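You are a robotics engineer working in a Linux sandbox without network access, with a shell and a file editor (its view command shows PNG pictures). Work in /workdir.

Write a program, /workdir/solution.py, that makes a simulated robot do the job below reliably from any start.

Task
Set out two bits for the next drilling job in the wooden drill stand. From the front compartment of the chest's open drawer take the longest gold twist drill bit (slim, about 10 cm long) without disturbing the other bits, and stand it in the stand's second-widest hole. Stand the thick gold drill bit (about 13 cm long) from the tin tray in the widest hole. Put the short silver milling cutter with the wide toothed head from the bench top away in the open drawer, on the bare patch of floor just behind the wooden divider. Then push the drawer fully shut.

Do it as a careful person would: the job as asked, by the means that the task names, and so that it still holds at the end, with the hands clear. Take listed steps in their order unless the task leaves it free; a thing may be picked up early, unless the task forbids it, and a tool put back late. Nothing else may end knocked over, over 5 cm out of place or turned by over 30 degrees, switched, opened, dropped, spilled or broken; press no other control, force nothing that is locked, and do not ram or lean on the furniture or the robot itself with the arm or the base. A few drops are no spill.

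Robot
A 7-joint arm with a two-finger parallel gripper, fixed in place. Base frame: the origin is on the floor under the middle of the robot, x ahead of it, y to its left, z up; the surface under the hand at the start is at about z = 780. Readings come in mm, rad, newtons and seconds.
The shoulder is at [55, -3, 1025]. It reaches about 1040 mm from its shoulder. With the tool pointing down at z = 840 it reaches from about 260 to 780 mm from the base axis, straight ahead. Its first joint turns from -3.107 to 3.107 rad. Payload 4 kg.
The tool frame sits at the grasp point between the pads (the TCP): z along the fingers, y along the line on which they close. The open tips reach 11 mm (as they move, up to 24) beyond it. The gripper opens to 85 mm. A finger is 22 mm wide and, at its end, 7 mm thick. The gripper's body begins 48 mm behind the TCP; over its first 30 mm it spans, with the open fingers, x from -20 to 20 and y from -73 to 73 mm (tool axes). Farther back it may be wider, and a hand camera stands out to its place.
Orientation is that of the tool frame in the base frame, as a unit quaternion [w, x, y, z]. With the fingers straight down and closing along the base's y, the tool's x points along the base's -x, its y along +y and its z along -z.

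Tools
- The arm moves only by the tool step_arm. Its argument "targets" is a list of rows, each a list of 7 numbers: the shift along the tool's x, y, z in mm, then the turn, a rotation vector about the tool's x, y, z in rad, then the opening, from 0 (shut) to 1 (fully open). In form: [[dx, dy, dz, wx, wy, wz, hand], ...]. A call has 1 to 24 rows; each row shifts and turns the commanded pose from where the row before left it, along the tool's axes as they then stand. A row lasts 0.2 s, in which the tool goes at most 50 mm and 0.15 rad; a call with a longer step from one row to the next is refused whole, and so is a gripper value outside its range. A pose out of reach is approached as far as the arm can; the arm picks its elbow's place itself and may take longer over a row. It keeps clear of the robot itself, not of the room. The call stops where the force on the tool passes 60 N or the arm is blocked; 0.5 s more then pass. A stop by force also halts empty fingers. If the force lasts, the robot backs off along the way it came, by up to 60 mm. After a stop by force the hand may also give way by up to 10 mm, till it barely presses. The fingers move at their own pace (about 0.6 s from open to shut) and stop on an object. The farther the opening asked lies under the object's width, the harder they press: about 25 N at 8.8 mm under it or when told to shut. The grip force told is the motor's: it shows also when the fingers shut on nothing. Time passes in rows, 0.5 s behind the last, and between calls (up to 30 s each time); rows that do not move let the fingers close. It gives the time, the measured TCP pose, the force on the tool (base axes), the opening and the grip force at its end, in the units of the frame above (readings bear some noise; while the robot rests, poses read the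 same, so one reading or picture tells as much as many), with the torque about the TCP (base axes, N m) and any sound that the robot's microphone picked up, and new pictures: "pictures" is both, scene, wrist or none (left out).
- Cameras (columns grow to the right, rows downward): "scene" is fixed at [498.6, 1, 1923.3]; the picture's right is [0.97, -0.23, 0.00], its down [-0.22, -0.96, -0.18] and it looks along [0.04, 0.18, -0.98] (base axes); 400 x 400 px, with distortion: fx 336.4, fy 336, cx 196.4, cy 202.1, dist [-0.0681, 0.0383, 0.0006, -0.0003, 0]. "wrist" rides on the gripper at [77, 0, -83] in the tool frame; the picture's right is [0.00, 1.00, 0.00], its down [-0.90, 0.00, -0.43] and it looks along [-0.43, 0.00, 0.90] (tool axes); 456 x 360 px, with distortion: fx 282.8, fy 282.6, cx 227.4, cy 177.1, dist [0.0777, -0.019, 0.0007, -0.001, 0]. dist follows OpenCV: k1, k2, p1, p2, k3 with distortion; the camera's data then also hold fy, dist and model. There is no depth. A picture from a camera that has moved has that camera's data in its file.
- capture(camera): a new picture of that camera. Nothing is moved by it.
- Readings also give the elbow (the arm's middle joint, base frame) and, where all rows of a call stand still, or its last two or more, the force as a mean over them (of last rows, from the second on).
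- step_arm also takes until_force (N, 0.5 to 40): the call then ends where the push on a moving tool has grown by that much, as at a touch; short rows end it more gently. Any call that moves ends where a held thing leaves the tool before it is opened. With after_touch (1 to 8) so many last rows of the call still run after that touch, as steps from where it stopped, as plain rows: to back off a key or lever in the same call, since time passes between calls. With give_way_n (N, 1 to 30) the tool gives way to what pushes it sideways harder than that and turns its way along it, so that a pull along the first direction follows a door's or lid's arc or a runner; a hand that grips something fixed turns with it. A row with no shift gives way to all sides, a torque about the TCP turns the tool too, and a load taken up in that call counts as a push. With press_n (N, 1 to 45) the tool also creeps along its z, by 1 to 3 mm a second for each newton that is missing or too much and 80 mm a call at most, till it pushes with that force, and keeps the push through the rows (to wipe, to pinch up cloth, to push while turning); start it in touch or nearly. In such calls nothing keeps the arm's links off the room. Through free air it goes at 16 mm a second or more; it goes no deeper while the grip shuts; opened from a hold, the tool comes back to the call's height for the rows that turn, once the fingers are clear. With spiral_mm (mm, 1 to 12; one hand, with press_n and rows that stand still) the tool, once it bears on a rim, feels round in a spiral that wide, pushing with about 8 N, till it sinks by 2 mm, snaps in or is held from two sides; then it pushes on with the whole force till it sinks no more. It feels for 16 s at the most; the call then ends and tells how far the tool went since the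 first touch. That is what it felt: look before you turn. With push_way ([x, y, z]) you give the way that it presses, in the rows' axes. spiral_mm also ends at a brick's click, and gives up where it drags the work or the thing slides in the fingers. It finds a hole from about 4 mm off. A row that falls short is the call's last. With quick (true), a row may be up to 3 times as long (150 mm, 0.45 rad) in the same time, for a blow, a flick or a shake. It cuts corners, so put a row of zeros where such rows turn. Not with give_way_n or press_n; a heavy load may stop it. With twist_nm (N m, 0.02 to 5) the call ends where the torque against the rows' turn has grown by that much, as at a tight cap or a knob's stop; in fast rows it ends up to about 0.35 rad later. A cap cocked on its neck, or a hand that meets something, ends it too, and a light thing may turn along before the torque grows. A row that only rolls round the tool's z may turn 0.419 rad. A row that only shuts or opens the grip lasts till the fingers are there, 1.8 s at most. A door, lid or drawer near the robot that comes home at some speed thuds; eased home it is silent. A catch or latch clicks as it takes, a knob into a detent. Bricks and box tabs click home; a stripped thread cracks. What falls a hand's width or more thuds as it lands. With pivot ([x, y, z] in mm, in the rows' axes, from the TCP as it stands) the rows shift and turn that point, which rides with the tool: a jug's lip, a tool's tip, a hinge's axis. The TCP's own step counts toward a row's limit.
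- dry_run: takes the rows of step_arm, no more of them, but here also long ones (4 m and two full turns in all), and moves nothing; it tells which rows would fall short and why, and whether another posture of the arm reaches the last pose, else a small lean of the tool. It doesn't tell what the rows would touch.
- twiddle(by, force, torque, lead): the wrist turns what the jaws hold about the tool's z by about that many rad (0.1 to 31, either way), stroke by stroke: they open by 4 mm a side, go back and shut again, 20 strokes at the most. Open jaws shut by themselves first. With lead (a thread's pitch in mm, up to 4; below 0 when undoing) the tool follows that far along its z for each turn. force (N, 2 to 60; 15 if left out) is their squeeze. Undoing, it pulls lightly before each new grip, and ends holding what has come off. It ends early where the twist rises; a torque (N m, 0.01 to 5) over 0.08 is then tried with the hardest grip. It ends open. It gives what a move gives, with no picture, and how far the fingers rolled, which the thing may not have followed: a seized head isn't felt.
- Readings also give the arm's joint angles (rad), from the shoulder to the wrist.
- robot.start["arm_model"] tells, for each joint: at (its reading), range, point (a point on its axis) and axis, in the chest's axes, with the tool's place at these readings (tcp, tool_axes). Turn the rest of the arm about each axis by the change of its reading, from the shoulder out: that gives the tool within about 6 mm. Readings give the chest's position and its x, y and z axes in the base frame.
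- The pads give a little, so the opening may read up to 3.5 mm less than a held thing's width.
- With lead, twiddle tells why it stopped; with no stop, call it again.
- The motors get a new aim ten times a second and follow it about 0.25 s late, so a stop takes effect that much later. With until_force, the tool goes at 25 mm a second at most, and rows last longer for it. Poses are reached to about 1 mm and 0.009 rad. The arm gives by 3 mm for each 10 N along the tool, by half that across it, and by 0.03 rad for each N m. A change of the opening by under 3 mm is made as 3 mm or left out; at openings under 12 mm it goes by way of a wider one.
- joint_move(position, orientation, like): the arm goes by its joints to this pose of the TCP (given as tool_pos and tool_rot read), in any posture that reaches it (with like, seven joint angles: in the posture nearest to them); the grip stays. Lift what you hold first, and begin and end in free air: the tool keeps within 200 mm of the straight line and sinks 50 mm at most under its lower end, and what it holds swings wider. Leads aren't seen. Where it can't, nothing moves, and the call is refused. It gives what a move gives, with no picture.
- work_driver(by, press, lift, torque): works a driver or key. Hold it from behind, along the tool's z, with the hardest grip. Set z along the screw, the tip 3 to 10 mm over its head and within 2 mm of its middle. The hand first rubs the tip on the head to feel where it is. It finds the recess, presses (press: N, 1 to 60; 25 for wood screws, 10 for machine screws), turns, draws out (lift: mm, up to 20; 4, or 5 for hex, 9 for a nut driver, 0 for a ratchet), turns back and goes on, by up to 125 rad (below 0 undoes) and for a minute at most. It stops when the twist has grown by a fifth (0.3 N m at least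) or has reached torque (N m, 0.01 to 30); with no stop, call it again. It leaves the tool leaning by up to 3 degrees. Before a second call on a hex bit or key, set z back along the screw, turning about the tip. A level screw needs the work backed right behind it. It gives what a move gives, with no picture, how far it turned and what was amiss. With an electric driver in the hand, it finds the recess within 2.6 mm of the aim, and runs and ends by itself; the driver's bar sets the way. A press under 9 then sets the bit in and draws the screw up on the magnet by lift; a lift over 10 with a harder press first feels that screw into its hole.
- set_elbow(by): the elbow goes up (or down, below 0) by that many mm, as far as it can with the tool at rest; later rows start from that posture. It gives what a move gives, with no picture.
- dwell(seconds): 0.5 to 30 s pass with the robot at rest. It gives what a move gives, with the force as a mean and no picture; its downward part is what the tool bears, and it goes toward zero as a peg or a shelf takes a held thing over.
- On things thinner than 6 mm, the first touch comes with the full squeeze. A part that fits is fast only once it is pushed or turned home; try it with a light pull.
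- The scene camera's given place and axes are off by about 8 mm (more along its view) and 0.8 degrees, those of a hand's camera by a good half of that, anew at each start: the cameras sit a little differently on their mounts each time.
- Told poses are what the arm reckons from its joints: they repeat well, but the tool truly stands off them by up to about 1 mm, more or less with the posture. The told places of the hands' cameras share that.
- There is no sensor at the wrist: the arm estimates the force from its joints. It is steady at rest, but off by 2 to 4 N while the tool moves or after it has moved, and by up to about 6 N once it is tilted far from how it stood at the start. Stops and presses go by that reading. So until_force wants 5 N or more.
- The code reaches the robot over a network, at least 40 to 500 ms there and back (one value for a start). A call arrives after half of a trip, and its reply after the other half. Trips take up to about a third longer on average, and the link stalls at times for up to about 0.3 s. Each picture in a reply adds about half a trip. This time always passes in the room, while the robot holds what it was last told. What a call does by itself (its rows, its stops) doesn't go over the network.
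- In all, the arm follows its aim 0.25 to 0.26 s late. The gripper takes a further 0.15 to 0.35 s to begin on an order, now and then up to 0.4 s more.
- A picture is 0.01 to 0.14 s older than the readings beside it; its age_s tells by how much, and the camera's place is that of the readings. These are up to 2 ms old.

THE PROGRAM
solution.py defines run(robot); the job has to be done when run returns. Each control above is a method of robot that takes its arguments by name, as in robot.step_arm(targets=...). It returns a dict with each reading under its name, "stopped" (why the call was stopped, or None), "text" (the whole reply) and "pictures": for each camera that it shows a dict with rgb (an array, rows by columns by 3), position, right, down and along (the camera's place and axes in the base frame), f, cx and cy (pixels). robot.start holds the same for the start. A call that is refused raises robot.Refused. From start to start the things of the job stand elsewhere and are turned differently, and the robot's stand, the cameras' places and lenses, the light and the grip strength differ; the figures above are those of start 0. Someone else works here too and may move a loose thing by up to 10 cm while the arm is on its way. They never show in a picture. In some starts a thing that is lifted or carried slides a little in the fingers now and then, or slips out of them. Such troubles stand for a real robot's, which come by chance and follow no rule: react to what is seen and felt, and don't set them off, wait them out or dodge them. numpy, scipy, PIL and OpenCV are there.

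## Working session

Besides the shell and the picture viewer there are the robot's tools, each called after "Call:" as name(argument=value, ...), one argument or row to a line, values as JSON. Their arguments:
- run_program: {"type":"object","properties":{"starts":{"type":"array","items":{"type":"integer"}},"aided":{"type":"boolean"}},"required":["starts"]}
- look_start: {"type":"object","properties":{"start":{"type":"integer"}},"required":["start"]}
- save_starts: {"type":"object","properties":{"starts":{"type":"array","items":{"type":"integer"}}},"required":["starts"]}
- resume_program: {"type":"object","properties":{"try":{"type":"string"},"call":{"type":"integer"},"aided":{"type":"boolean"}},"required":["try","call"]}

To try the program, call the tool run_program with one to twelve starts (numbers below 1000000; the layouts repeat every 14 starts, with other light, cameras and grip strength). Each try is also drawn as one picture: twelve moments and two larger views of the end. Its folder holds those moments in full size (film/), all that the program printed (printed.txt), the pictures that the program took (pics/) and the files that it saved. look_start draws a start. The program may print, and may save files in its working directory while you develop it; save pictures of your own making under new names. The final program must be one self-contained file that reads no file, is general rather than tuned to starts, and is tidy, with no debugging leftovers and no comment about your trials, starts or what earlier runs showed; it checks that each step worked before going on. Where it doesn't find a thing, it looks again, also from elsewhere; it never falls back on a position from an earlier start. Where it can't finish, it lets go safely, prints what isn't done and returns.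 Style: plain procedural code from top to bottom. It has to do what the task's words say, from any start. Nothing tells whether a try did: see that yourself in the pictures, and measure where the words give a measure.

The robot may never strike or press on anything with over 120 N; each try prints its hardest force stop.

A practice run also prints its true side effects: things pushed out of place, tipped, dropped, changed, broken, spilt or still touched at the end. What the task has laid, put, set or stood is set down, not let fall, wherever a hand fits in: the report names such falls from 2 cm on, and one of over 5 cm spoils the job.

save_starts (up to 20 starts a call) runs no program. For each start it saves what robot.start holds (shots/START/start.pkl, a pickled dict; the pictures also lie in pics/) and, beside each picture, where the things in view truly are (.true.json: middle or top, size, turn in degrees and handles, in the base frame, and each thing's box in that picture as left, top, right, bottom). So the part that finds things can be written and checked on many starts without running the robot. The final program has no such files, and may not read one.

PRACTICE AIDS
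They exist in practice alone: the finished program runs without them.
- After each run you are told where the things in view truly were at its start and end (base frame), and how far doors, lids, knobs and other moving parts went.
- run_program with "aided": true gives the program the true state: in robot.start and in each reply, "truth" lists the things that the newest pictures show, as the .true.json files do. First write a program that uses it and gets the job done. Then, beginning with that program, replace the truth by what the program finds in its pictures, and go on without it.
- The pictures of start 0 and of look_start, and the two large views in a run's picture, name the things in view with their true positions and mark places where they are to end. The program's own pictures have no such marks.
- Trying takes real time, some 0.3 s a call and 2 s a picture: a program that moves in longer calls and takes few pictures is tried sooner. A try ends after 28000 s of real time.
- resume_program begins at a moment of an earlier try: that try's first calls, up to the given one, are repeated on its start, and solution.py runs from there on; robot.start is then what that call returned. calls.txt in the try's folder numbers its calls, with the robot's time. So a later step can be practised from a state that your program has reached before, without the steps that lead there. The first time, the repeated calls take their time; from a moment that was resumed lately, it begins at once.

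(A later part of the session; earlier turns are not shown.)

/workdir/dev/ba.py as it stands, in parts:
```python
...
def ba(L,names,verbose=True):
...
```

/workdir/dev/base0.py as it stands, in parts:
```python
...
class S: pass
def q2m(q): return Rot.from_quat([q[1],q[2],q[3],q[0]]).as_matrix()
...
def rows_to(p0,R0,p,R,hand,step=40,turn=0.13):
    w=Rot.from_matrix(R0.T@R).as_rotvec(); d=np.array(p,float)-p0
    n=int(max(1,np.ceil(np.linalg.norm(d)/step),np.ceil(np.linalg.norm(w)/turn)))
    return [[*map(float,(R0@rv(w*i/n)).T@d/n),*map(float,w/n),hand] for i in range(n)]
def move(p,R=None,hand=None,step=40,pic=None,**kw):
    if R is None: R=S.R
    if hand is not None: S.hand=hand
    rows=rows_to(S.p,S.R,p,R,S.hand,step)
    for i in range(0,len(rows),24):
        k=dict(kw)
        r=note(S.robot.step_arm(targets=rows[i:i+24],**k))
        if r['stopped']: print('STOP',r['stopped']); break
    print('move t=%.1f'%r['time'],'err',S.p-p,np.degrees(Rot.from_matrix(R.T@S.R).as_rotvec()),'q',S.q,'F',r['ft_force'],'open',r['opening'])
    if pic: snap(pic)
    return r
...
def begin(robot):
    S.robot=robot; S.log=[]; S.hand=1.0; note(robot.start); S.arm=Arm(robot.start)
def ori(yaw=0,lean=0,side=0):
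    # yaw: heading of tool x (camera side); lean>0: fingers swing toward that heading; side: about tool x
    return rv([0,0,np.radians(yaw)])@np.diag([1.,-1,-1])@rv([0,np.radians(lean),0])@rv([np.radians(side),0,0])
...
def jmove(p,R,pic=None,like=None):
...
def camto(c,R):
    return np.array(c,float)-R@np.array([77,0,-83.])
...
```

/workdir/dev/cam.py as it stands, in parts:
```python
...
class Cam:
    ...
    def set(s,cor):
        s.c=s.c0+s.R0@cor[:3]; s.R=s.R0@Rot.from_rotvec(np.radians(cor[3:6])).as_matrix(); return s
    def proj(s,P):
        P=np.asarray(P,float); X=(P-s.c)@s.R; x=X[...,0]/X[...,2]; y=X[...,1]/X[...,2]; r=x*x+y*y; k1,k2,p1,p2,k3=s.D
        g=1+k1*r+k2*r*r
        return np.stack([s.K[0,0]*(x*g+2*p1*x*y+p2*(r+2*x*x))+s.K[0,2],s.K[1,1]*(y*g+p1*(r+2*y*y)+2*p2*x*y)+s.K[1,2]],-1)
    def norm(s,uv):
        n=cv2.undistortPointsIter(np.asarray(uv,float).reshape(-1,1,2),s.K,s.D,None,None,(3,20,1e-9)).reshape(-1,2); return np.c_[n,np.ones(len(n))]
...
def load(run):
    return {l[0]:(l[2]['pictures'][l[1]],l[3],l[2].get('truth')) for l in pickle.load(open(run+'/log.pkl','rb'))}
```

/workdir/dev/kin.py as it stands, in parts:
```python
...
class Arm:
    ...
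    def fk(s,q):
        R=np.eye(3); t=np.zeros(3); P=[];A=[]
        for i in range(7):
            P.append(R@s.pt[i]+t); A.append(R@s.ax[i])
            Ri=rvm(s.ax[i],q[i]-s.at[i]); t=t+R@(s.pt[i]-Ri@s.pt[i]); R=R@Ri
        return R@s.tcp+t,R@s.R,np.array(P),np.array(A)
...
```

```bash
cd /workdir; cat > /tmp/t.py <<'E'
import sys; sys.path.insert(0,'/workdir/dev')
from ba import *
from base0 import q2m
from kin import Arm
import copy
L=load('/workdir/runs/003_start0'); N=[n for n in L if n[0]!='f']
arm=Arm(pickle.load(open('shots/0/start.pkl','rb')))
a=np.radians(25.45); M=np.array([[0,-np.cos(a),-np.sin(a)],[1,0,0],[0,-np.sin(a),np.cos(a)]])
for n in N:
    p,r,t=L[n]; R=Cam(p).R@M.T; c=np.array(r['tool_pos'])+R@[77,0,-83]
    pp,RR,_,_=arm.fk(r['joint angles'])
    print(n,r['tool_pos'],'cam-fromtool',np.array(p['position'])-c,'fk-tool',pp-r['tool_pos'],np.degrees(Rot.from_matrix(RR@R.T).as_rotvec()))
for al in (-1,0,1,2):
    L2=copy.deepcopy(L)
    for n in N:
        p,r,t=L2[n]; R=Cam(p).R@M.T; c=np.array(r['tool_pos'])+R@[77,0,-83]
        p['position']=np.array(p['position'])*(1-al)+al*c
    print(al); ba(L2,N); ba(L2,[n for n in N if n[0]=='c']); ba(L2,[n for n in N if n[0]!='c'])
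E
python3 /tmp/t.py
```

```text
sv0 [350.1, 99.7, 1300.0] cam-fromtool [ 0.95  0.12 -0.08] fk-tool [-0.3  -0.13  0.29] [ 0.02 -0.   -0.07]
sv1 [399.7, 200.5, 1329.6] cam-fromtool [ 0.88  0.09 -0.33] fk-tool [0.05 0.43 0.06] [ 0.01 -0.05  0.01]
sv2 [400.9, 49.8, 1329.8] cam-fromtool [ 0.46 -0.15  0.15] fk-tool [0.   0.07 0.43] [ 0.05 -0.08 -0.01]
sv3 [399.5, 348.5, 1330.7] cam-fromtool [ 1.25  0.11 -0.01] fk-tool [-0.2  -0.06  0.88] [ 0.16 -0.08 -0.05]
sv4 [330.3, 202.4, 1249.6] cam-fromtool [ 1.15  0.03 -0.45] fk-tool [-0.2  -0.12  0.03] [-0.02 -0.07 -0.03]
dr0 [519.8, 198.8, 1250.1] cam-fromtool [0.88 0.15 0.27] fk-tool [-0.19 -0.36  0.31] [-0.02  0.05 -0.1 ]
dr1 [539.6, 259.1, 1190.4] cam-fromtool [0.97 0.22 0.28] fk-tool [-0.2  -0.    0.13] [-0.03  0.01 -0.06]
dr2 [540.3, 141.7, 1189.1] cam-fromtool [0.76 0.04 0.18] fk-tool [ 0.07 -0.36 -0.13] [-0.06 -0.03 -0.04]
dr3 [560.4, 198.3, 1180.7] cam-fromtool [ 0.7   0.18 -0.22] fk-tool [ 0.13  0.02 -0.28] [-0.02 -0.03 -0.04]
dr4 [549.4, 261.3, 1161.3] cam-fromtool [ 1.18  0.24 -0.28] fk-tool [0.17 0.34 0.38] [-0.01 -0.1  -0.06]
dr5 [550.5, 261.2, 1089.0] cam-fromtool [ 1.04 -0.    0.05] fk-tool [-0.04 -0.74  0.5 ] [-0.02 -0.06 -0.13]
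cal0 [296.1, 101.3, 972.2] cam-fromtool [ 1.04  0.03 -0.12] fk-tool [ 0.01 -0.48 -0.11] [ 0.04 -0.03 -0.1 ]
cal1 [297.7, 100.6, 934.5] cam-fromtool [0.78 0.17 0.2 ] fk-tool [ 0.01 -0.62  0.62] [-0.05 -0.1  -0.1 ]
cal2 [298.4, 100.4, 933.9] cam-fromtool [ 1.07 -0.01  0.17] fk-tool [0.27 0.   0.32] [ 0.05 -0.07 -0.06]
cal3 [300.4, 99.1, 932.5] cam-fromtool [ 1.29 -0.07  0.02] fk-tool [0.52 0.27 0.48] [ 0.02 -0.12 -0.02]
cal4 [339.1, 115.3, 896.0] cam-fromtool [ 1.13 -0.14  0.04] fk-tool [-0.08 -0.09  0.01] [ 0.04  0.06 -0.02]
cal5 [347.5, 100.5, 896.0] cam-fromtool [0.79 0.3  0.2 ] fk-tool [-0.15  0.29  0.07] [ 0.01 -0.05 -0.04]
cal6 [313.4, 128.6, 892.9] cam-fromtool [ 0.91  0.28 -0.03] fk-tool [-0.79 -0.21 -0.05] [-0.03  0.08 -0.03]
cal7 [341.3, 131.0, 891.4] cam-fromtool [1.24 0.22 0.04] fk-tool [ 0.06  0.02 -0.18] [-0.06  0.06 -0.07]
cal8 [295.3, 159.6, 874.8] cam-fromtool [ 1.19  0.26 -0.25] fk-tool [-0.19 -0.17  0.12] [ 0.02 -0.01 -0.12]
cal9 [276.2, 128.3, 874.2] cam-fromtool [ 1.15  0.2  -0.05] fk-tool [0.02 0.37 0.04] [0.04 0.01 0.07]
cal10 [277.3, 128.0, 874.1] cam-fromtool [0.97 0.1  0.15] fk-tool [-0.07 -0.46  0.4 ] [-0.04 -0.03  0.01]
cal11 [299.7, 139.5, 886.3] cam-fromtool [ 0.91  0.41 -0.03] fk-tool [-0.45 -0.22 -0.04] [-0.02  0.01  0.01]
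cal12 [298.1, 114.3, 889.7] cam-fromtool [1.29 0.16 0.26] fk-tool [-0.11 -0.55  0.39] [-0.05 -0.07 -0.04]
-1
2261 cor [-2.25  0.57  4.76 -0.29  0.05  0.24] med 0.42254134717204356 sd [0.13 0.15 0.22 0.03 0.02 0.03]
876 cor [-1.77  1.85  4.31 -0.02 -0.12  0.81] med 0.36945693212131325 sd [0.28 0.27 0.81 0.06 0.07 0.15]
1296 cor [-1.89 -1.4   4.7  -0.54  0.01  0.21] med 0.42210216506592735 sd [0.25 0.26 0.28 0.05 0.04 0.03]
0
2312 cor [-2.35  0.71  3.9  -0.3   0.05  0.2 ] med 0.3857566585880547 sd [0.13 0.14 0.22 0.03 0.02 0.03]
927 cor [-1.8   1.46  4.14 -0.15 -0.11  0.65] med 0.32698382419913413 sd [0.26 0.24 0.73 0.06 0.06 0.14]
1296 cor [-2.37 -1.18  3.75 -0.48  0.09  0.15] med 0.4308721737295863 sd [0.26 0.26 0.29 0.05 0.04 0.03]
1
2312 cor [-2.5   0.8   2.97 -0.32  0.07  0.17] med 0.4030609828232806 sd [0.13 0.14 0.23 0.03 0.02 0.03]
927 cor [-2.1   0.95  3.9  -0.3  -0.02  0.61] med 0.3350688142587805 sd [0.25 0.24 0.75 0.06 0.06 0.15]
1296 cor [-2.91 -0.8   2.76 -0.42  0.18  0.1 ] med 0.43461499525370223 sd [0.25 0.19 0.3  0.04 0.04 0.03]
2
2311 cor [-2.61  0.79  1.83 -0.36  0.1   0.15] med 0.44442842637638413 sd [0.13 0.14 0.24 0.03 0.02 0.03]
926 cor [-2.7   0.58  3.09 -0.42  0.14  0.68] med 0.40907164485777836 sd [0.27 0.27 0.82 0.06 0.06 0.16]
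1296 cor [-3.3  -0.57  1.54 -0.4   0.26  0.08] med 0.4441283991385896 sd [0.26 0.28 0.31 0.05 0.04 0.03]
```

```bash
cd /workdir
cat > /tmp/t.py <<'E'
import sys; sys.path.insert(0,'/workdir/dev')
from cam import *
L=load('/workdir/runs/003_start0')
a=np.radians(25.45); M=np.array([[0,-np.cos(a),-np.sin(a)],[1,0,0],[0,-np.sin(a),np.cos(a)]])
def toolcam(p,cor):
    q=dict(p); q.update(position=[77,0,-83],right=M[:,0],down=M[:,1],along=M[:,2]); return Cam(q,cor)
cor=np.array([-2.35,0.71,3.9,-0.3,0.05,0.2])
p=dict(L['cal0'][0]); p['rgb']=np.median([L['cal%d'%i][0]['rgb'] for i in range(13)],0).astype(np.uint8)
out=[]
for pp,h in((p,42.6),(L['f0.50'][0],21.2)):
  c=toolcam(pp,cor)
  for s in(-1,1):
    zz,xx=np.meshgrid(np.arange(-35,30,1/12),np.arange(16,-16,-1/12))
    uv=c.proj(np.stack([xx,0*xx+s*h,zz],-1)).astype(np.float32)
    im=cv2.remap(c.rgb,uv[...,0],uv[...,1],cv2.INTER_CUBIC); im=(255*(im/255.)**0.6).astype(np.uint8)
    for x in(-11,11): cv2.line(im,(0,(16-x)*12),(780,(16-x)*12),(255,0,0),1)
    for z in(11,-26.5,20): cv2.line(im,(int((z+35)*12),0),(int((z+35)*12),400),(255,0,0),1)
    out.append(im)
cv2.imwrite('/tmp/a.png',np.vstack([np.hstack(out[:2]),np.hstack(out[2:])])[...,::-1])
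E
python3 /tmp/t.py
```

```text
(no output)
```

View /tmp/a.png

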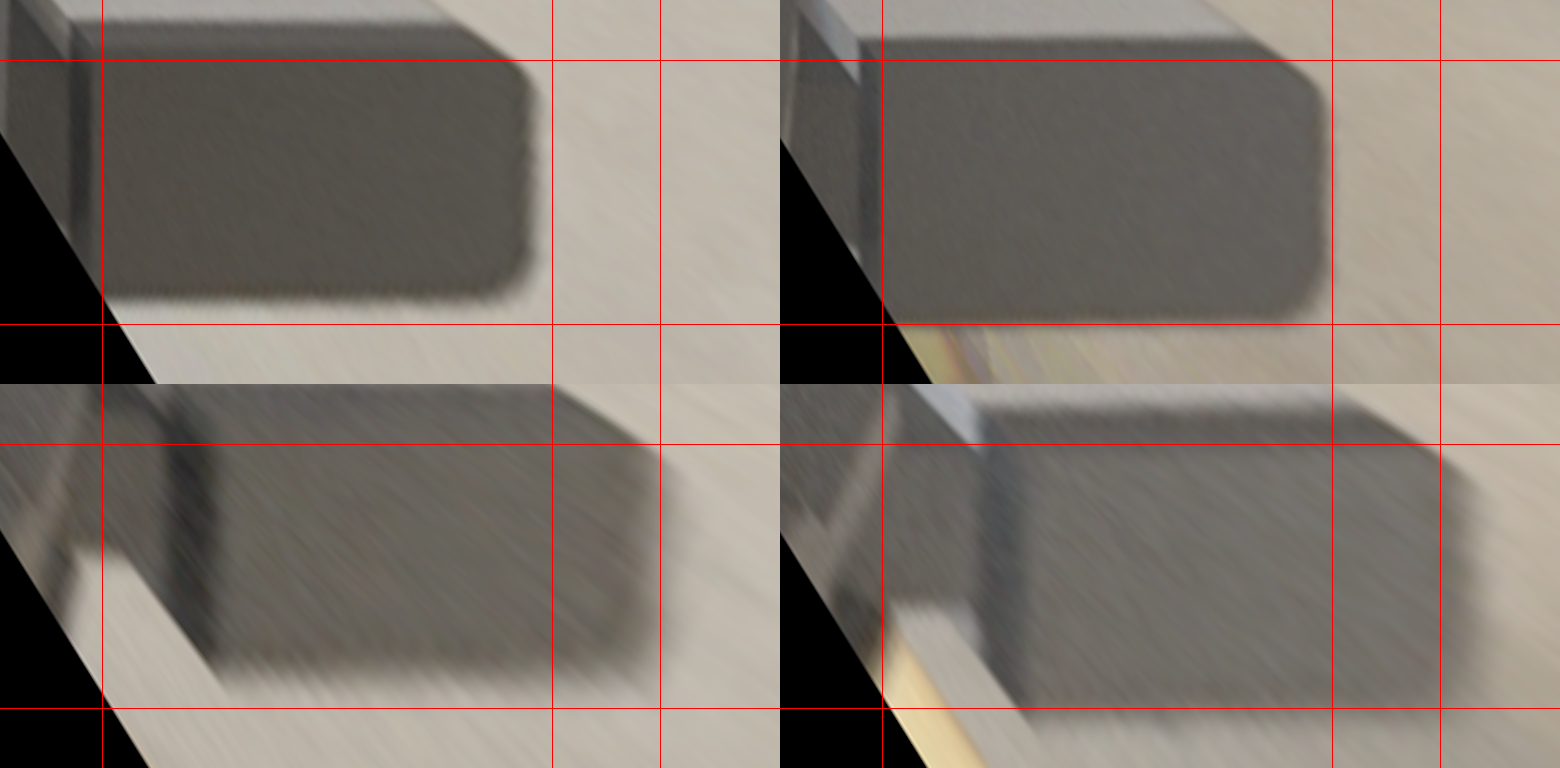

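```bash
cd /workdir; cat > dev/fing.py <<'E'
import sys; sys.path.insert(0,'/workdir/dev')
from cam import *
from scipy.ndimage import map_coordinates, gaussian_filter
a=np.radians(25.45); M=np.array([[0,-np.cos(a),-np.sin(a)],[1,0,0],[0,-np.sin(a),np.cos(a)]])
def toolcam(p,cor):
    q=dict(p); q.update(position=[77,0,-83],right=M[:,0],down=M[:,1],along=M[:,2]); return Cam(q,cor)
def model(h,tip=11.,w=11.,rad=4.):
    P=[];T=[];K=[]
    for s in(-1,1):
        for z in np.linspace(tip-33,tip-7,16): P.append([-w,s*h,z]); T.append([-1,0,0]); K.append((s,0,[0,0,1]))
        for x in np.linspace(-5,5,8): P.append([x,s*h,tip]); T.append([0,0,1]); K.append((s,1,[1,0,0]))
        for y in np.linspace(1.5,5,5): P.append([w-rad+rad*.82,s*(h+y),tip-rad+rad*.58]); T.append([.82,0,.58]); K.append((s,2,[0,1,0]))
    return np.array(P),np.array(T,float),np.array([k[2] for k in K],float),np.array([k[0]*(k[1]+1) for k in K])
def normals(c,P,O,T):
    uv=c.proj(P); t=c.proj(P+T*.1)-uv; n=np.c_[t[:,1],-t[:,0]]; n/=np.linalg.norm(n,axis=1)[:,None]
    n*=np.sign(((c.proj(P+O*.1)-uv)*n).sum(1))[:,None]; return uv,n
def fit(p,h=42.6,**kw):
    g=gaussian_filter(cv2.cvtColor(p['rgb'],cv2.COLOR_RGB2GRAY).astype(float),0.7)
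    P,O,T,K=model(h,**kw); c=toolcam(p,np.zeros(6))
    samp=lambda uv: map_coordinates(g,[uv[...,1],uv[...,0]],order=1,mode='nearest')
    best=(-1,None); uv,n=normals(c,P,O,T)
    for dz in np.arange(-9,9.1,1.5):
      for dx in np.arange(-9,9.1,.75):
        cs=np.array([[dx,dy,dz] for dy in np.arange(-9,9.1,.75)])
        uv=c.proj(P[None]-(cs@M.T)[:,None])
        sc=np.clip(np.log((samp(uv+2*n)+10)/(samp(uv-2*n)+10)),-.2,.5).mean(1)
        if sc.max()>best[0]: best=(sc.max(),cs[sc.argmax()])
    x=np.r_[best[1],0,0,0]
    for rng in(4,2.5,2.5):
        uv,n=normals(c.set(x),P,O,T); s=np.arange(-rng,rng+.01,.1)
        G=map_coordinates(g,(uv[:,None]+(s[:,None]+.5)*n[:,None])[...,::-1].transpose(2,0,1),order=3)-map_coordinates(g,(uv[:,None]+(s[:,None]-.5)*n[:,None])[...,::-1].transpose(2,0,1),order=3)
        e=uv+n*s[G.argmax(1)][:,None]; ok=G.max(1)>4
        f=lambda x: np.r_[((c.set(x).proj(P)-e)*n).sum(1)[ok]/.3,x[3:]/.4]
        r=least_squares(f,x,loss='soft_l1'); x=r.x
    d=((c.set(x).proj(P)-e)*n).sum(1)
    return x,best[0],d,K,ok,np.sqrt(np.diag(np.linalg.inv(r.jac.T@r.jac)))
if __name__=='__main__':
    L=load('runs/003_start0')
    for n in('sv0','sv2','cal0','cal1','cal5','f1.00','dr3'):
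        x,sc,d,K,ok,sd=fit(L[n][0]); print(n,x,'%.2f'%sc,np.array([np.median(d[K==k]) for k in(-1,-2,-3,1,2,3)]),'%.2f'%np.std(d[ok]),ok.sum())
    print(sd)
    for s in range(14):
        x,sc,d,K,ok,sd=fit(pickle.load(open(f'shots/{s}/start.pkl','rb'))['pictures']['wrist']); print(s,x,'%.2f'%sc,np.array([np.median(d[K==k]) for k in(-1,-2,-3,1,2,3)]),'%.2f'%np.std(d[ok]),ok.sum())
E
python3 dev/fing.py
```

```text
sv0 [-1.54  2.32  4.22  0.62 -0.21  0.1 ] 0.46 [ 0.2  -0.19  0.31  0.19 -0.2   0.92] 0.47 56
sv2 [-1.77  1.91  4.27  0.37 -0.11  0.05] 0.42 [ 0.15 -0.2   0.69  0.2  -0.2   2.49] 0.62 54
cal0 [-2.12  2.92  4.25  0.95  0.03  0.01] 0.40 [ 0.2  -0.3   0.31  0.2  -0.12  0.58] 0.47 49
cal1 [-1.98  2.91  4.22  0.97 -0.02  0.01] 0.45 [ 0.19 -0.3   0.29  0.2  -0.16  0.49] 0.43 56
cal5 [-2.31  3.18  4.15  1.13  0.1  -0.04] 0.41 [ 0.25 -0.3   0.3   0.39 -0.22  0.29] 0.32 50
f1.00 [-1.47  2.4   4.41  0.65 -0.23  0.11] 0.46 [ 0.19 -0.28  0.39  0.15 -0.08  0.62] 0.31 57
dr3 [-6.96 -3.3  -8.14 -0.46  0.02 -0.04] 0.34 [ 0.16 -0.02 -0.4  -0.01  0.08 -1.23] 0.97 41
[0.81 1.07 0.41 0.52 0.31 0.14]
0 [-3.51 -0.75 -1.34 -0.3  -0.33  0.01] 0.29 [-0.19 -0.21 -0.05 -0.04  0.02 -0.1 ] 0.58 37
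1 [ 2.44  1.63 -2.41  1.72 -0.24  1.01] 0.29 [ 0.11 -0.04  0.24  0.09 -0.14  0.12] 0.51 46
2 [ 0.33  0.77 -4.37  0.66  0.32  0.05] 0.29 [-0.68 -0.04 -0.21  0.21 -0.29  0.31] 0.70 45
3 [-0.77 -2.66  2.89  0.1  -0.31 -0.14] 0.44 [ 0.1  -0.1   1.1  -0.01  0.04 -1.26] 0.64 53
4 [-4.36  1.04 -3.15 -0.06  0.6   0.04] 0.31 [ 1.28 -0.01 -0.69  0.25 -0.22  0.29] 0.83 46
5 [-3.96 -4.17  6.55 -2.26  1.61 -0.15] 0.27 [-0.17  0.01  0.19  0.07 -0.1   1.19] 1.01 41
6 [-2.59  0.07  0.92  0.38  0.22  0.43] 0.41 [ 0.1  -0.29  1.51  0.2  -0.3   0.39] 0.35 51
7 [-8.95 -3.77 -8.71 -1.31 -0.26  0.28] 0.22 [ 2.18 -0.09 -0.02 -0.1   0.09 -0.2 ] 0.91 33
8 [ 3.27 -2.07 -2.46  1.54  0.21  0.21] 0.46 [ 0.2  -0.18  0.21  0.21 -0.31  0.19] 0.27 57
9 [ 3.52 -0.2  -1.52  1.31 -0.19  0.37] 0.46 [ 0.2  -0.2   0.39  0.06 -0.1  -0.01] 0.36 58
10 [4.57 3.96 9.99 0.93 0.37 0.15] 0.40 [ 0.22 -0.14  0.87  0.25 -0.29  0.31] 0.46 55
11 [-2.83 -3.33 -3.11  0.47 -0.11  0.26] 0.40 [ 0.1  -0.15  0.18  0.09 -0.14  1.16] 0.44 53
12 [-0.05 -3.53  1.6   1.12 -0.05 -0.04] 0.29 [ 0.19 -0.14  1.53  0.1  -0.17  0.94] 0.78 45
13 [-4.27  1.3  -5.27  0.69 -0.01  0.22] 0.42 [ 0.21 -0.26  0.25  0.06 -0.1   0.99] 0.62 58
```

```bash
cd /workdir; cat > /tmp/t.py <<'E'
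import sys; sys.path.insert(0,'/workdir/dev')
from cam import *
from base0 import q2m
out=[]
for s in(6,5,7):
    r=pickle.load(open(f'shots/{s}/start.pkl','rb')); c=Cam(r['pictures']['scene']); R=q2m(r['tool_rot'])
    xx,zz=np.meshgrid(np.arange(-130,150,.5),np.arange(-340,40,.5))
    uv=c.proj(np.stack([xx,0*xx,zz],-1)@R.T+r['tool_pos']).astype(np.float32)
    im=cv2.remap(c.rgb,uv[...,0],uv[...,1],cv2.INTER_CUBIC); im=(255*(im/255.)**0.6).astype(np.uint8)
    for x in range(-100,150,50): cv2.line(im,((x+130)*2,0),((x+130)*2,800),(255,0,0),1); cv2.putText(im,str(x),((x+130)*2,12),0,.5,(255,0,0))
    for z in range(-300,40,50): cv2.line(im,(0,(z+340)*2),(600,(z+340)*2),(255,0,0),1); cv2.putText(im,str(z),(0,(z+340)*2),0,.5,(255,0,0))
    out.append(im)
cv2.imwrite('/tmp/a.png',np.hstack(out)[...,::-1])
E
python3 /tmp/t.py
```

```text
(no output)
```

View /tmp/a.png

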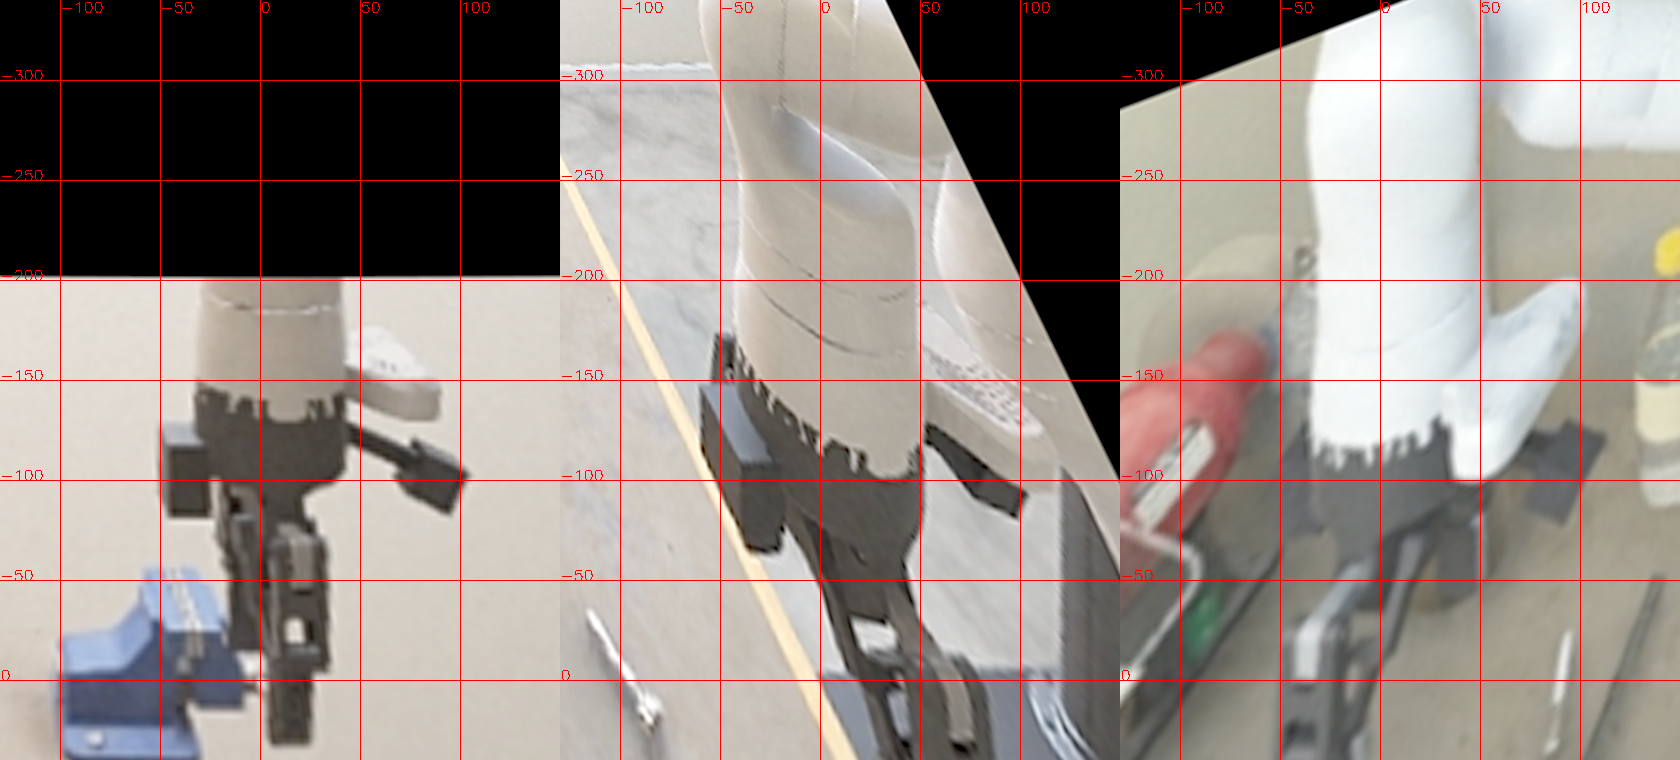

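```bash
cd /workdir
cat > dev/plane.py <<'E'
import sys; sys.path.insert(0,'/workdir/dev')
from fing import *
def ortho(c,x0,x1,y0,y1,z,res=1.,mask=False):
    X,Y=np.meshgrid(np.arange(x0,x1,res),np.arange(y0,y1,res)); P=np.stack([X,Y,0*X+z],-1)
    uv=c.proj(P).astype(np.float32); Xc=(P-c.c)@c.R
    ok=(Xc[...,2]>0)&(np.hypot(Xc[...,0],Xc[...,1])<1.1*Xc[...,2])&(uv[...,0]>1)&(uv[...,0]<454)&(uv[...,1]>1)&(uv[...,1]<358)
    if mask: ok&=~((uv[...,1]>215)&(abs(uv[...,0]-227)>75))
    im=cv2.remap(c.rgb,uv[...,0],uv[...,1],cv2.INTER_CUBIC); im[~ok]=0
    return im,ok
def planecal(pics,ctr,half=170,z=780,freez=False,verbose=True):
    cams=[Cam(p) for p in pics]; x=np.zeros(7); x0,y0=ctr[0]-half,ctr[1]-half
    for S in(16,4,3):
        G=[]
        for c in cams:
            im,ok=ortho(c.set(x),x0,x0+2*half,y0,y0+2*half,z+x[6],1.,True); g=np.log(im.astype(np.float32).mean(2)+10)
            G.append((cv2.GaussianBlur(g,(0,0),1.0)-cv2.GaussianBlur(g,(0,0),5),cv2.erode(ok.astype(np.uint8),np.ones((15,15)))))
        pairs=[]; h=16
        for i in range(len(cams)):
            for j in range(i):
                A=[];B=[]
                for v in range(h+S,2*half-h-S,h):
                    for u in range(h+S,2*half-h-S,h):
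                        if not(G[i][1][v-h:v+h+1,u-h:u+h+1].all() and G[j][1][v-h-S:v+h+S+1,u-h-S:u+h+S+1].all()): continue
                        m=cv2.matchTemplate(G[j][0][v-h-S:v+h+S+1,u-h-S:u+h+S+1],G[i][0][v-h:v+h+1,u-h:u+h+1],cv2.TM_CCOEFF_NORMED)
                        _,mx,_,(a,b)=cv2.minMaxLoc(m)
                        if mx<.6 or min(a,b)<1 or max(a,b)>2*S-1: continue
                        w=m[b-1:b+2,a-1:a+2].astype(float); g=np.array([w[1,2]-w[1,0],w[2,1]-w[0,1]])/2; xy=(w[2,2]+w[0,0]-w[0,2]-w[2,0])/4
                        H=np.array([[w[1,2]+w[1,0]-2*w[1,1],xy],[xy,w[2,1]+w[0,1]-2*w[1,1]]])
                        if np.linalg.eigvalsh(H)[1]>-.02: continue
                        d=np.array([a-S,b-S])-np.linalg.solve(H,g)
                        A.append([x0+u,y0+v,z+x[6]]); B.append([x0+u+d[0],y0+v+d[1],z+x[6]])
                if A: pairs.append((i,j,cams[i].norm(cams[i].proj(A)),cams[j].norm(cams[j].proj(B))))
        def hit(c,n,zz):
            d=n@c.R.T; return (c.c+d*((zz-c.c[2])/d[:,2])[:,None])[:,:2]
        def f(x):
            for c in cams: c.set(x)
            return np.r_[np.concatenate([(hit(cams[i],a,z+x[6])-hit(cams[j],b,z+x[6])).ravel() for i,j,a,b in pairs]),x[6]*(.001 if freez else 100)]
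        for fs in((4,1,.3) if S>10 else (.3,)):
            r=least_squares(f,x,loss='cauchy',f_scale=fs); x=r.x
    if verbose: print('n',len(r.fun)//2,'cor',x,'med %.2f'%np.median(abs(r.fun)),'sd',.3*np.sqrt(np.diag(np.linalg.inv(r.jac.T@r.jac))))
    return x
if __name__=='__main__':
    L=load('runs/003_start0')
    for ids in (range(13),(0,1,2,3,4,5),(5,6,7,8,9),(0,4,7,10)):
        for fz in(0,1): planecal([L['cal%d'%i][0] for i in ids],(330,100),freez=fz)
E
time python3 dev/plane.py
```

```text
n 6248 cor [-1.49  1.09  4.07 -0.22 -0.13  0.76  0.43] med 0.18 sd [0.04 0.04 0.11 0.01 0.01 0.03 0.02]
n 6253 cor [-1.49  1.09  4.07 -0.22 -0.13  0.76  0.43] med 0.18 sd [0.04 0.04 0.11 0.01 0.01 0.03 0.02]
n 1562 cor [-2.14  0.1   4.32 -0.44 -0.17 -0.14  0.  ] med 0.14 sd [0.08 0.07 0.23 0.02 0.02 0.07 0.  ]
n 1560 cor [-2.19  0.45  4.09 -0.38 -0.16 -0.13  0.28] med 0.14 sd [0.08 0.11 0.24 0.02 0.02 0.08 0.07]
n 598 cor [-0.79  0.57 -3.02 -0.31 -0.28  0.38  0.  ] med 0.16 sd [0.18 0.12 0.78 0.03 0.04 0.06 0.  ]
n 589 cor [-0.79  0.74 -2.38 -0.27 -0.28  0.4   0.08] med 0.16 sd [0.18 0.19 1.06 0.04 0.04 0.07 0.08]
n 331 cor [-1.77  2.01  6.49  0.04 -0.1   1.23 -0.  ] med 0.14 sd [0.12 0.11 0.3  0.03 0.03 0.08 0.  ]
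n 330 cor [-1.79  2.    6.56  0.03 -0.1   1.23 -0.1 ] med 0.14 sd [0.13 0.11 0.3  0.03 0.03 0.08 0.07]
real	0m21.085s
user	0m22.947s
sys	0m0.596s
```

```bash
cd /workdir; python3 - <<'E'
s=open('/workdir/dev/base0.py').read()
s=s.replace("""    rows=rows_to(S.p,S.R,p,R,S.hand,step)
""","""    rows=rows_to(S.p,S.R,p,R,S.hand,step)
    if pic: rows+=[[0,0,0,0,0,0,S.hand]]*3
""").replace("    print('move t","    if np.linalg.norm(S.p-p)>3: print('move t")
open('/workdir/dev/base0.py','w').write(s)
E
cat > dev/e1.py <<'E'
def run(robot):
    begin(robot)
    T={}
    for t in robot.start['truth']: T.setdefault(t['name'],t)
    o=np.array(T['drill drawer']['centre'])-[639,200,1051]
    jmove([380,150,1330],ori(0,35))
    move([380,-80,1330],ori(0,35),pic='sv0')
    move([380,150,1330],ori(0,35),pic='sv1')
    move([380,380,1330],ori(0,35),pic='sv2')
    move(o+[500,280,1260],ori(0,45),pic='dr0')
    move(o+[500,120,1260],ori(0,45),pic='dr1')
    move(o+[540,160,1180],ori(0,25),pic='dr2')
    move(o+[540,240,1180],ori(0,25),pic='dr3')
    c=o+[556,261,1015]; R=ori(-42,10); 
    move(c+[0,0,150],ori(-42,15),hand=0.25)
    for i,s in enumerate((-25,25,0)):
        move(c-R[:,2]*(75 if s else 45)+R[:,1]*s,R,pic='sb%d'%i)
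    move(c+[0,0,160],ori(-42,20))
    move([290,200,1200],ori(0,25),hand=1)
    R=ori(0,25)
    for i,d in enumerate([(0,0,60),(0,0,0),(0,80,0),(40,80,0),(40,-80,0),(0,-80,0),(40,0,-50)]):
        move(np.array([310,200,980])+d,R,pic='cal%d'%i)
    for i,y in enumerate((-60,60)):
        R=ori(y,25); move(camto([350,200,1070],R),R,pic='yaw%d'%i)
    move([330,o[1]-112,1000],ori(0,25))
    move(o+[540,-130,980],ori(-30,20),pic='tr0')
    c=o+[584,-112,789]; R=ori(-84,10)
    move(c-R[:,2]*110,R,hand=0.3,pic='tr1')
    move([330,o[1]-112,1000],ori(0,25))
    c=np.array(T['T-slot mill']['centre']); R=ori(0,25)
    move([330,c[1],900],R,hand=0.5)
    move(c-R[:,2]*90,R,pic='cu')
    c=np.array(T['10 mm hole of the drill stand']['top'])
    move([330,c[1],960],R,hand=0.1)
    move(c+[-30,0,170],R,pic='st')
E
cat dev/kin.py dev/base0.py dev/e1.py > solution.py
```

```text
(no output)
```

Call:
run_program(
  starts=[0,5,9,11],
  aided=true,
)

```text
start 0: the program ran to its end; ended at 79 s after 54 calls; force stops 0; side effects: none; picture: runs/004_start0/film.png
truly, at the start (base frame, mm): 6.8 mm twist drill bit middle [556.0, 261.0, 1015.0], turned -42.0 degrees; 8 mm hole of the drill stand top [402.0, 415.0, 790.0], turned -77.0 degrees; used 10 mm twist drill bit middle [584.0, -112.0, 789.0], turned -84.0 degrees; 10 mm hole of the drill stand top [408.0, 385.0, 790.0], turned -77.0 degrees; T-slot mill middle [337.0, 145.0, 788.0], turned -55.0 degrees; drill drawer back compartment top [672.0, 172.0, 1005.0], turned -90.0 degrees; drill drawer middle [639.0, 200.0, 1051.0], slid to 232.0 (shut 0.0, open 285.0); thread tap middle [556.0, 96.0, 1010.0], turned -4.0 degrees; spotting drill middle [548.0, 126.0, 1009.0], turned 4.0 degrees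; end mill middle [562.0, 115.0, 1007.0], turned 8.0 degrees; spotting drill middle [567.0, 137.0, 1009.0], turned -1.0 degrees; stub drill bit middle [560.0, 162.0, 1013.0], turned 7.0 degrees; thread tap middle [593.0, 105.0, 1007.0], turned 9.0 degrees; transfer punch middle [571.0, 151.0, 1006.0], turned -171.0 degrees; thread tap middle [592.0, 115.0, 1007.0], turned 9.0 degrees; centre drill middle [599.0, 100.0, 1007.0], turned 5.0 degrees
truly, at the end (base frame, mm): 6.8 mm twist drill bit middle [536.0, 261.0, 1013.0], turned -38.0 degrees; 8 mm hole of the drill stand top [402.0, 415.0, 790.0], turned -77.0 degrees; used 10 mm twist drill bit middle [584.0, -112.0, 789.0], turned -84.0 degrees; 10 mm hole of the drill stand top [408.0, 385.0, 790.0], turned -77.0 degrees; T-slot mill middle [337.0, 145.0, 788.0], turned -55.0 degrees; drill drawer back compartment top [656.0, 172.0, 1005.0], turned -90.0 degrees; drill drawer middle [623.0, 200.0, 1051.0], slid to 247.9 (shut 0.0, open 285.0); 5 mm twist drill bit middle [388.0, 473.0, 833.0], turned -130.0 degrees; drill stand middle [395.0, 444.0, 800.0], turned -77.0 degrees; 4 mm twist drill bit middle [382.0, 502.0, 827.0], turned 102.0 degrees; 3.5 mm twist drill bit middle [550.0, 311.0, 1007.0], turned 1.0 degrees; 4.5 mm twist drill bit middle [553.0, 316.0, 1007.0], turned 1.0 degrees; 5 mm twist drill bit middle [552.0, 307.0, 1007.0], turned 1.0 degrees; 3.5 mm twist drill bit middle [550.0, 296.0, 1007.0], turned 4.0 degrees; 5.5 mm twist drill bit middle [554.0, 301.0, 1008.0], turned 4.0 degrees; 5.5 mm twist drill bit middle [553.0, 284.0, 1008.0], turned 9.0 degrees
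truly, parts that move: drill drawer slides from 0 (shut) to 285 (open) mm: 232 at the start, 231 to 248.5 on the way, 247.9 at the end; left eye shield turns from 0 (shut) to 95 (open) degrees: -0 at the start, -0 to -0 on the way, -0 at the end; left tool rest slides from 0 (shut) to 14 (open) mm: 0 at the start, 0 to 0 on the way, 0 at the end
jmove t=9.9 err [ 0.   0.  -0.1] [-0.04 -0.09 -0.25] q [ 0.62 -0.17 -0.13  1.26  0.38  1.58 -0.65] plan [ 0.67 -0.17 -0.09  1.26  0.39  1.58 -0.67] 0.0 None
move t=28.5 err [ 0.35 -6.79 23.94] [ 3.93 -0.22  0.86] q [ 0.59  0.58  0.01  0.86  0.14  1.59 -1.32] F [-7.3, -17.3, 32.8] open 18.4
move t=30.1 err [  2.71   4.66 -11.66] [-2.92 -0.75 -0.62] q [ 0.6   0.56  0.01  1.01  0.16  1.58 -1.31] F [8.2, 0.7, 16.2] open 21.6
move t=31.6 err [-1.39 -9.23 -6.52] [0.66 0.03 1.3 ] q [ 0.58  0.55  0.02  1.1   0.16  1.43 -1.34] F [0.1, -17.7, 6.3] open 20.8
move t=33.0 err [-2.1 13.6 -3.8] [-0.9   0.96 -1.82] q [ 0.73  0.62  0.08  0.66  0.33  1.81 -1.28] F [1.7, -1.3, 0.2] open 21.2
move t=72.0 err [   0.5 -117.5   45.9] [-0.02 -0.29  0.11] q [ 0.85  1.3   2.78  2.53 -0.79  2.05  1.91] F [0.4, -1.9, 0.6] open 42.8
move t=72.7 err [  30.64 -116.6    76.23] [-0.02 -0.29  0.11] q [ 0.86  1.3   2.78  2.53 -0.79  2.05  1.9 ] F [1.3, -2.0, 0.1] open 42.8

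start 5: the program ran to its end; ended at 89 s after 54 calls; force stops 0; side effects: none; picture: runs/004_start5/film.png
truly, at the start (base frame, mm): 6.8 mm twist drill bit middle [556.0, 311.0, 1015.0], turned -42.0 degrees; used 10 mm twist drill bit middle [584.0, -62.0, 789.0], turned -84.0 degrees; 10 mm hole of the drill stand top [338.0, 521.0, 790.0], turned 167.0 degrees; T-slot mill middle [355.0, 193.0, 788.0], turned -115.0 degrees; drill drawer middle [639.0, 250.0, 1051.0], slid to 232.0 (shut 0.0, open 285.0); corner rounding mill middle [568.0, 259.0, 1012.0], turned 11.0 degrees; wooden tube middle [618.0, 228.0, 1016.0], turned 34.0 degrees; 3 mm twist drill bit middle [555.0, 283.0, 1006.0], turned 11.0 degrees; end mill middle [580.0, 275.0, 1010.0], turned 10.0 degrees; used 6.5 mm twist drill bit middle [522.0, -50.0, 787.0], turned -88.0 degrees; left eye shield middle [754.0, -123.0, 995.0], turned to -0.0 degrees (shut 0.0, open 95.0); 4 mm twist drill bit middle [536.0, -40.0, 786.0], turned -87.0 degrees; used 8 mm twist drill bit middle [553.0, -56.0, 788.0], turned -86.0 degrees; 3.5 mm twist drill bit middle [566.0, 300.0, 1007.0], turned 11.0 degrees
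truly, at the end (base frame, mm): 6.8 mm twist drill bit middle [539.0, 312.0, 1014.0], turned -39.0 degrees; 8 mm hole of the drill stand top [367.0, 515.0, 790.0], turned 167.0 degrees; used 10 mm twist drill bit middle [584.0, -62.0, 789.0], turned -84.0 degrees; 10 mm hole of the drill stand top [338.0, 521.0, 790.0], turned 167.0 degrees; T-slot mill middle [355.0, 193.0, 788.0], turned -115.0 degrees; drill drawer middle [625.0, 250.0, 1051.0], slid to 246.2 (shut 0.0, open 285.0); 5 mm twist drill bit middle [425.0, 501.0, 833.0], turned 115.0 degrees; drill stand middle [396.0, 508.0, 800.0], turned 167.0 degrees; 4 mm twist drill bit middle [455.0, 494.0, 827.0], turned -14.0 degrees; 4.5 mm twist drill bit middle [553.0, 366.0, 1007.0], turned 1.0 degrees; 5.5 mm twist drill bit middle [555.0, 351.0, 1008.0], turned 4.0 degrees; 5.5 mm twist drill bit middle [554.0, 334.0, 1008.0], turned 9.0 degrees; 9 mm twist drill bit middle [558.0, 339.0, 1015.0], turned -22.0 degrees; 5.5 mm twist drill bit middle [555.0, 329.0, 1008.0], turned 9.0 degrees; 3.5 mm twist drill bit middle [552.0, 315.0, 1007.0], turned 10.0 degrees; 3.5 mm twist drill bit middle [556.0, 320.0, 1007.0], turned 9.0 degrees
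truly, parts that move: drill drawer slides from 0 (shut) to 285 (open) mm: 232 at the start, 232 to 246.6 on the way, 246.2 at the end; left eye shield turns from 0 (shut) to 95 (open) degrees: -0 at the start, -0 to -0 on the way, -0 at the end; left tool rest slides from 0 (shut) to 14 (open) mm: 0 at the start, 0 to 0 on the way, 0 at the end; left tool rest knob turns from 0 (shut) to 90 (open) degrees: 0 at the start, 0 to 0 on the way, 0 at the end
jmove t=8.0 err [-0.4  0.1 -0.2] [-0.11  0.02 -0.03] q [ 0.59 -0.17 -0.15  1.26  0.38  1.58 -0.65] plan [ 0.67 -0.17 -0.09  1.26  0.39  1.58 -0.67] 0.0 None
move t=31.8 err [ 2.25 -9.99 17.74] [ 2.99 -0.51  1.86] q [ 0.62  0.7  -0.09  0.68  0.21  1.69 -1.42] F [-4.1, -18.6, 22.6] open 18.4
move t=34.1 err [ 1.11  7.36 -5.16] [-3.04 -0.56 -1.25] q [ 0.64  0.66 -0.09  0.82  0.23  1.7  -1.4 ] F [13.8, 3.0, 16.8] open 20.7
move t=36.1 err [-1.49 -8.53 -9.72] [ 0.8  -0.01  0.95] q [ 0.61  0.63 -0.09  0.97  0.22  1.5  -1.44] F [-1.6, -16.2, 3.0] open 20.4
move t=38.2 err [-1.8 12.  -1.2] [-0.63  0.58 -1.41] q [ 0.76  0.76  0.01  0.36  0.38  1.97 -1.31] F [1.1, -0.4, -0.5] open 20.7

start 9: the program ran to its end; ended at 77 s after 54 calls; force stops 0; side effects: none; picture: runs/004_start9/film.png
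truly, at the start (base frame, mm): 6.8 mm twist drill bit middle [556.0, 311.0, 1015.0], turned -42.0 degrees; 8 mm hole of the drill stand top [398.0, 528.0, 790.0], turned 73.0 degrees; used 10 mm twist drill bit middle [584.0, -62.0, 789.0], turned -84.0 degrees; 10 mm hole of the drill stand top [407.0, 556.0, 790.0], turned 73.0 degrees; T-slot mill middle [393.0, 190.0, 788.0], turned -23.0 degrees; drill drawer back compartment top [672.0, 222.0, 1005.0], turned -90.0 degrees; drill drawer middle [639.0, 250.0, 1051.0], slid to 232.0 (shut 0.0, open 285.0); 3 mm twist drill bit middle [544.0, 245.0, 1009.0], turned 11.0 degrees; 3.5 mm twist drill bit middle [545.0, 241.0, 1007.0], turned 27.0 degrees
truly, at the end (base frame, mm): 6.8 mm twist drill bit middle [539.0, 312.0, 1013.0], turned -39.0 degrees; 8 mm hole of the drill stand top [398.0, 528.0, 790.0], turned 73.0 degrees; used 10 mm twist drill bit middle [584.0, -62.0, 789.0], turned -84.0 degrees; 10 mm hole of the drill stand top [407.0, 556.0, 790.0], turned 73.0 degrees; T-slot mill middle [393.0, 190.0, 788.0], turned -23.0 degrees; drill drawer back compartment top [660.0, 222.0, 1005.0], turned -90.0 degrees; drill drawer middle [626.0, 250.0, 1051.0], slid to 244.5 (shut 0.0, open 285.0); 5 mm twist drill bit middle [380.0, 470.0, 833.0], turned 21.0 degrees; drill stand middle [389.0, 499.0, 800.0], turned 73.0 degrees; 4 mm twist drill bit middle [372.0, 442.0, 827.0], turned -108.0 degrees; 4.5 mm twist drill bit middle [555.0, 366.0, 1007.0], turned 1.0 degrees; 3.5 mm twist drill bit middle [553.0, 361.0, 1007.0], turned 1.0 degrees; 5 mm twist drill bit middle [554.0, 357.0, 1007.0], turned 1.0 degrees; 5.5 mm twist drill bit middle [556.0, 351.0, 1008.0], turned 4.0 degrees; 3.5 mm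 twist drill bit middle [553.0, 345.0, 1007.0], turned 4.0 degrees; 4 mm twist drill bit middle [559.0, 341.0, 1007.0], turned 7.0 degrees
truly, parts that move: drill drawer slides from 0 (shut) to 285 (open) mm: 232 at the start, 232 to 244.6 on the way, 244.5 at the end; left eye shield turns from 0 (shut) to 95 (open) degrees: -0 at the start, -0 to -0 on the way, -0 at the end
jmove t=8.1 err [ 0.2 -0.3  0.2] [0.11 0.28 0.03] q [ 0.64 -0.18 -0.11  1.27  0.39  1.57 -0.66] plan [ 0.67 -0.17 -0.09  1.26  0.39  1.58 -0.67] 0.0 None
move t=27.7 err [-2.05 -7.19 24.74] [ 3.73 -0.14  0.73] q [ 0.64  0.68 -0.08  0.68  0.21  1.69 -1.4 ] F [-14.2, -21.0, 30.0] open 18.9
move t=29.4 err [ 5.11  5.06 -9.46] [-3.37 -0.58 -0.4 ] q [ 0.64  0.67 -0.07  0.81  0.22  1.7  -1.4 ] F [11.5, 3.1, 19.8] open 22.1
move t=31.0 err [ -0.69  -8.93 -11.12] [ 0.5  -0.15  1.03] q [ 0.62  0.64 -0.07  0.97  0.21  1.5  -1.44] F [-0.1, -12.6, 5.7] open 21.1
move t=32.5 err [-3.  12.7 -2.3] [-0.48  0.8  -1.75] q [ 0.77  0.76  0.02  0.38  0.38  1.95 -1.31] F [0.1, 0.0, 0.0] open 21.6

start 11: the program ran to its end; ended at 81 s after 54 calls; force stops 0; side effects: none; picture: runs/004_start11/film.png
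truly, at the start (base frame, mm): 6.8 mm twist drill bit middle [606.0, 211.0, 1015.0], turned -42.0 degrees; 8 mm hole of the drill stand top [430.0, 370.0, 790.0], turned -90.0 degrees; used 10 mm twist drill bit middle [634.0, -162.0, 789.0], turned -84.0 degrees; 10 mm hole of the drill stand top [430.0, 340.0, 790.0], turned -90.0 degrees; T-slot mill middle [480.0, 85.0, 788.0], turned -121.0 degrees; drill drawer back compartment top [722.0, 122.0, 1005.0], turned -90.0 degrees; drill drawer middle [689.0, 150.0, 1051.0], slid to 232.0 (shut 0.0, open 285.0); steel dowel pin middle [593.0, 35.0, 1008.0], turned -3.0 degrees; centre finder middle [597.0, 41.0, 1007.0], turned -7.0 degrees; thread tap middle [606.0, 46.0, 1010.0], turned -4.0 degrees; spotting drill middle [598.0, 76.0, 1009.0], turned 4.0 degrees; end mill middle [612.0, 65.0, 1007.0], turned 8.0 degrees; countersink middle [648.0, 38.0, 1008.0], turned -1.0 degrees; spotting drill middle [617.0, 87.0, 1009.0], turned -1.0 degrees; thread tap middle [643.0, 55.0, 1007.0], turned 9.0 degrees; centre drill middle [649.0, 50.0, 1007.0], turned 5.0 degrees
truly, at the end (base frame, mm): 6.8 mm twist drill bit middle [588.0, 210.0, 1013.0], turned -36.0 degrees; 8 mm hole of the drill stand top [430.0, 370.0, 790.0], turned -90.0 degrees; used 10 mm twist drill bit middle [634.0, -162.0, 789.0], turned -84.0 degrees; 10 mm hole of the drill stand top [430.0, 340.0, 790.0], turned -90.0 degrees; T-slot mill middle [480.0, 85.0, 788.0], turned -121.0 degrees; drill drawer back compartment top [708.0, 122.0, 1005.0], turned -90.0 degrees; drill drawer middle [675.0, 150.0, 1051.0], slid to 246.3 (shut 0.0, open 285.0); 5 mm twist drill bit middle [430.0, 430.0, 833.0], turned -142.0 degrees; drill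 stand middle [430.0, 400.0, 800.0], turned -90.0 degrees; 4 mm twist drill bit middle [430.0, 460.0, 827.0], turned 89.0 degrees; 3.5 mm twist drill bit middle [601.0, 261.0, 1007.0], turned 1.0 degrees; 4.5 mm twist drill bit middle [604.0, 266.0, 1007.0], turned 1.0 degrees; 5 mm twist drill bit middle [602.0, 257.0, 1007.0], turned 1.0 degrees; 3.5 mm twist drill bit middle [601.0, 245.0, 1007.0], turned 4.0 degrees; 5.5 mm twist drill bit middle [605.0, 251.0, 1008.0], turned 4.0 degrees; 5.5 mm twist drill bit middle [604.0, 234.0, 1008.0], turned 9.0 degrees
truly, parts that move: drill drawer slides from 0 (shut) to 285 (open) mm: 232 at the start, 232 to 246.6 on the way, 246.3 at the end; left eye shield turns from 0 (shut) to 95 (open) degrees: -0 at the start, -0 to -0 on the way, -0 at the end; left tool rest slides from 0 (shut) to 14 (open) mm: 0 at the start, 0 to 0 on the way, 0 at the end
jmove t=6.2 err [-0.3  0.5  0.4] [-0.18 -0.09  0.18] q [ 0.64 -0.17 -0.12  1.26  0.39  1.58 -0.67] plan [ 0.67 -0.17 -0.09  1.26  0.39  1.58 -0.67] 0.0 None
move t=26.1 err [  2.25 -10.29  17.64] [2.84 0.04 1.85] q [ 0.49  0.65  0.07  0.76  0.1   1.62 -1.19] F [-5.4, -16.3, 21.4] open 19.5
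move t=27.9 err [ 1.61  9.56 -4.16] [-2.22 -0.63 -1.07] q [ 0.51  0.6   0.07  0.91  0.13  1.6  -1.16] F [11.0, 1.0, 16.2] open 21.1
move t=29.5 err [ -2.49  -9.03 -11.32] [0.37 0.04 0.5 ] q [ 0.49  0.6   0.07  1.03  0.12  1.44 -1.18] F [-1.5, -13.8, 1.4] open 20.8
move t=31.2 err [-0.4 11.5 -0.7] [-0.81  0.39 -1.48] q [ 0.61  0.66  0.14  0.56  0.26  1.81 -1.13] F [1.1, 0.0, -2.1] open 21.1
move t=71.8 err [  0.9 -96.   40.5] [ 0.17 -0.18  0.27] q [-0.26 -0.21 -0.13  2.53 -0.21  0.4   0.3 ] F [0.5, 1.1, -0.3] open 42.9
```

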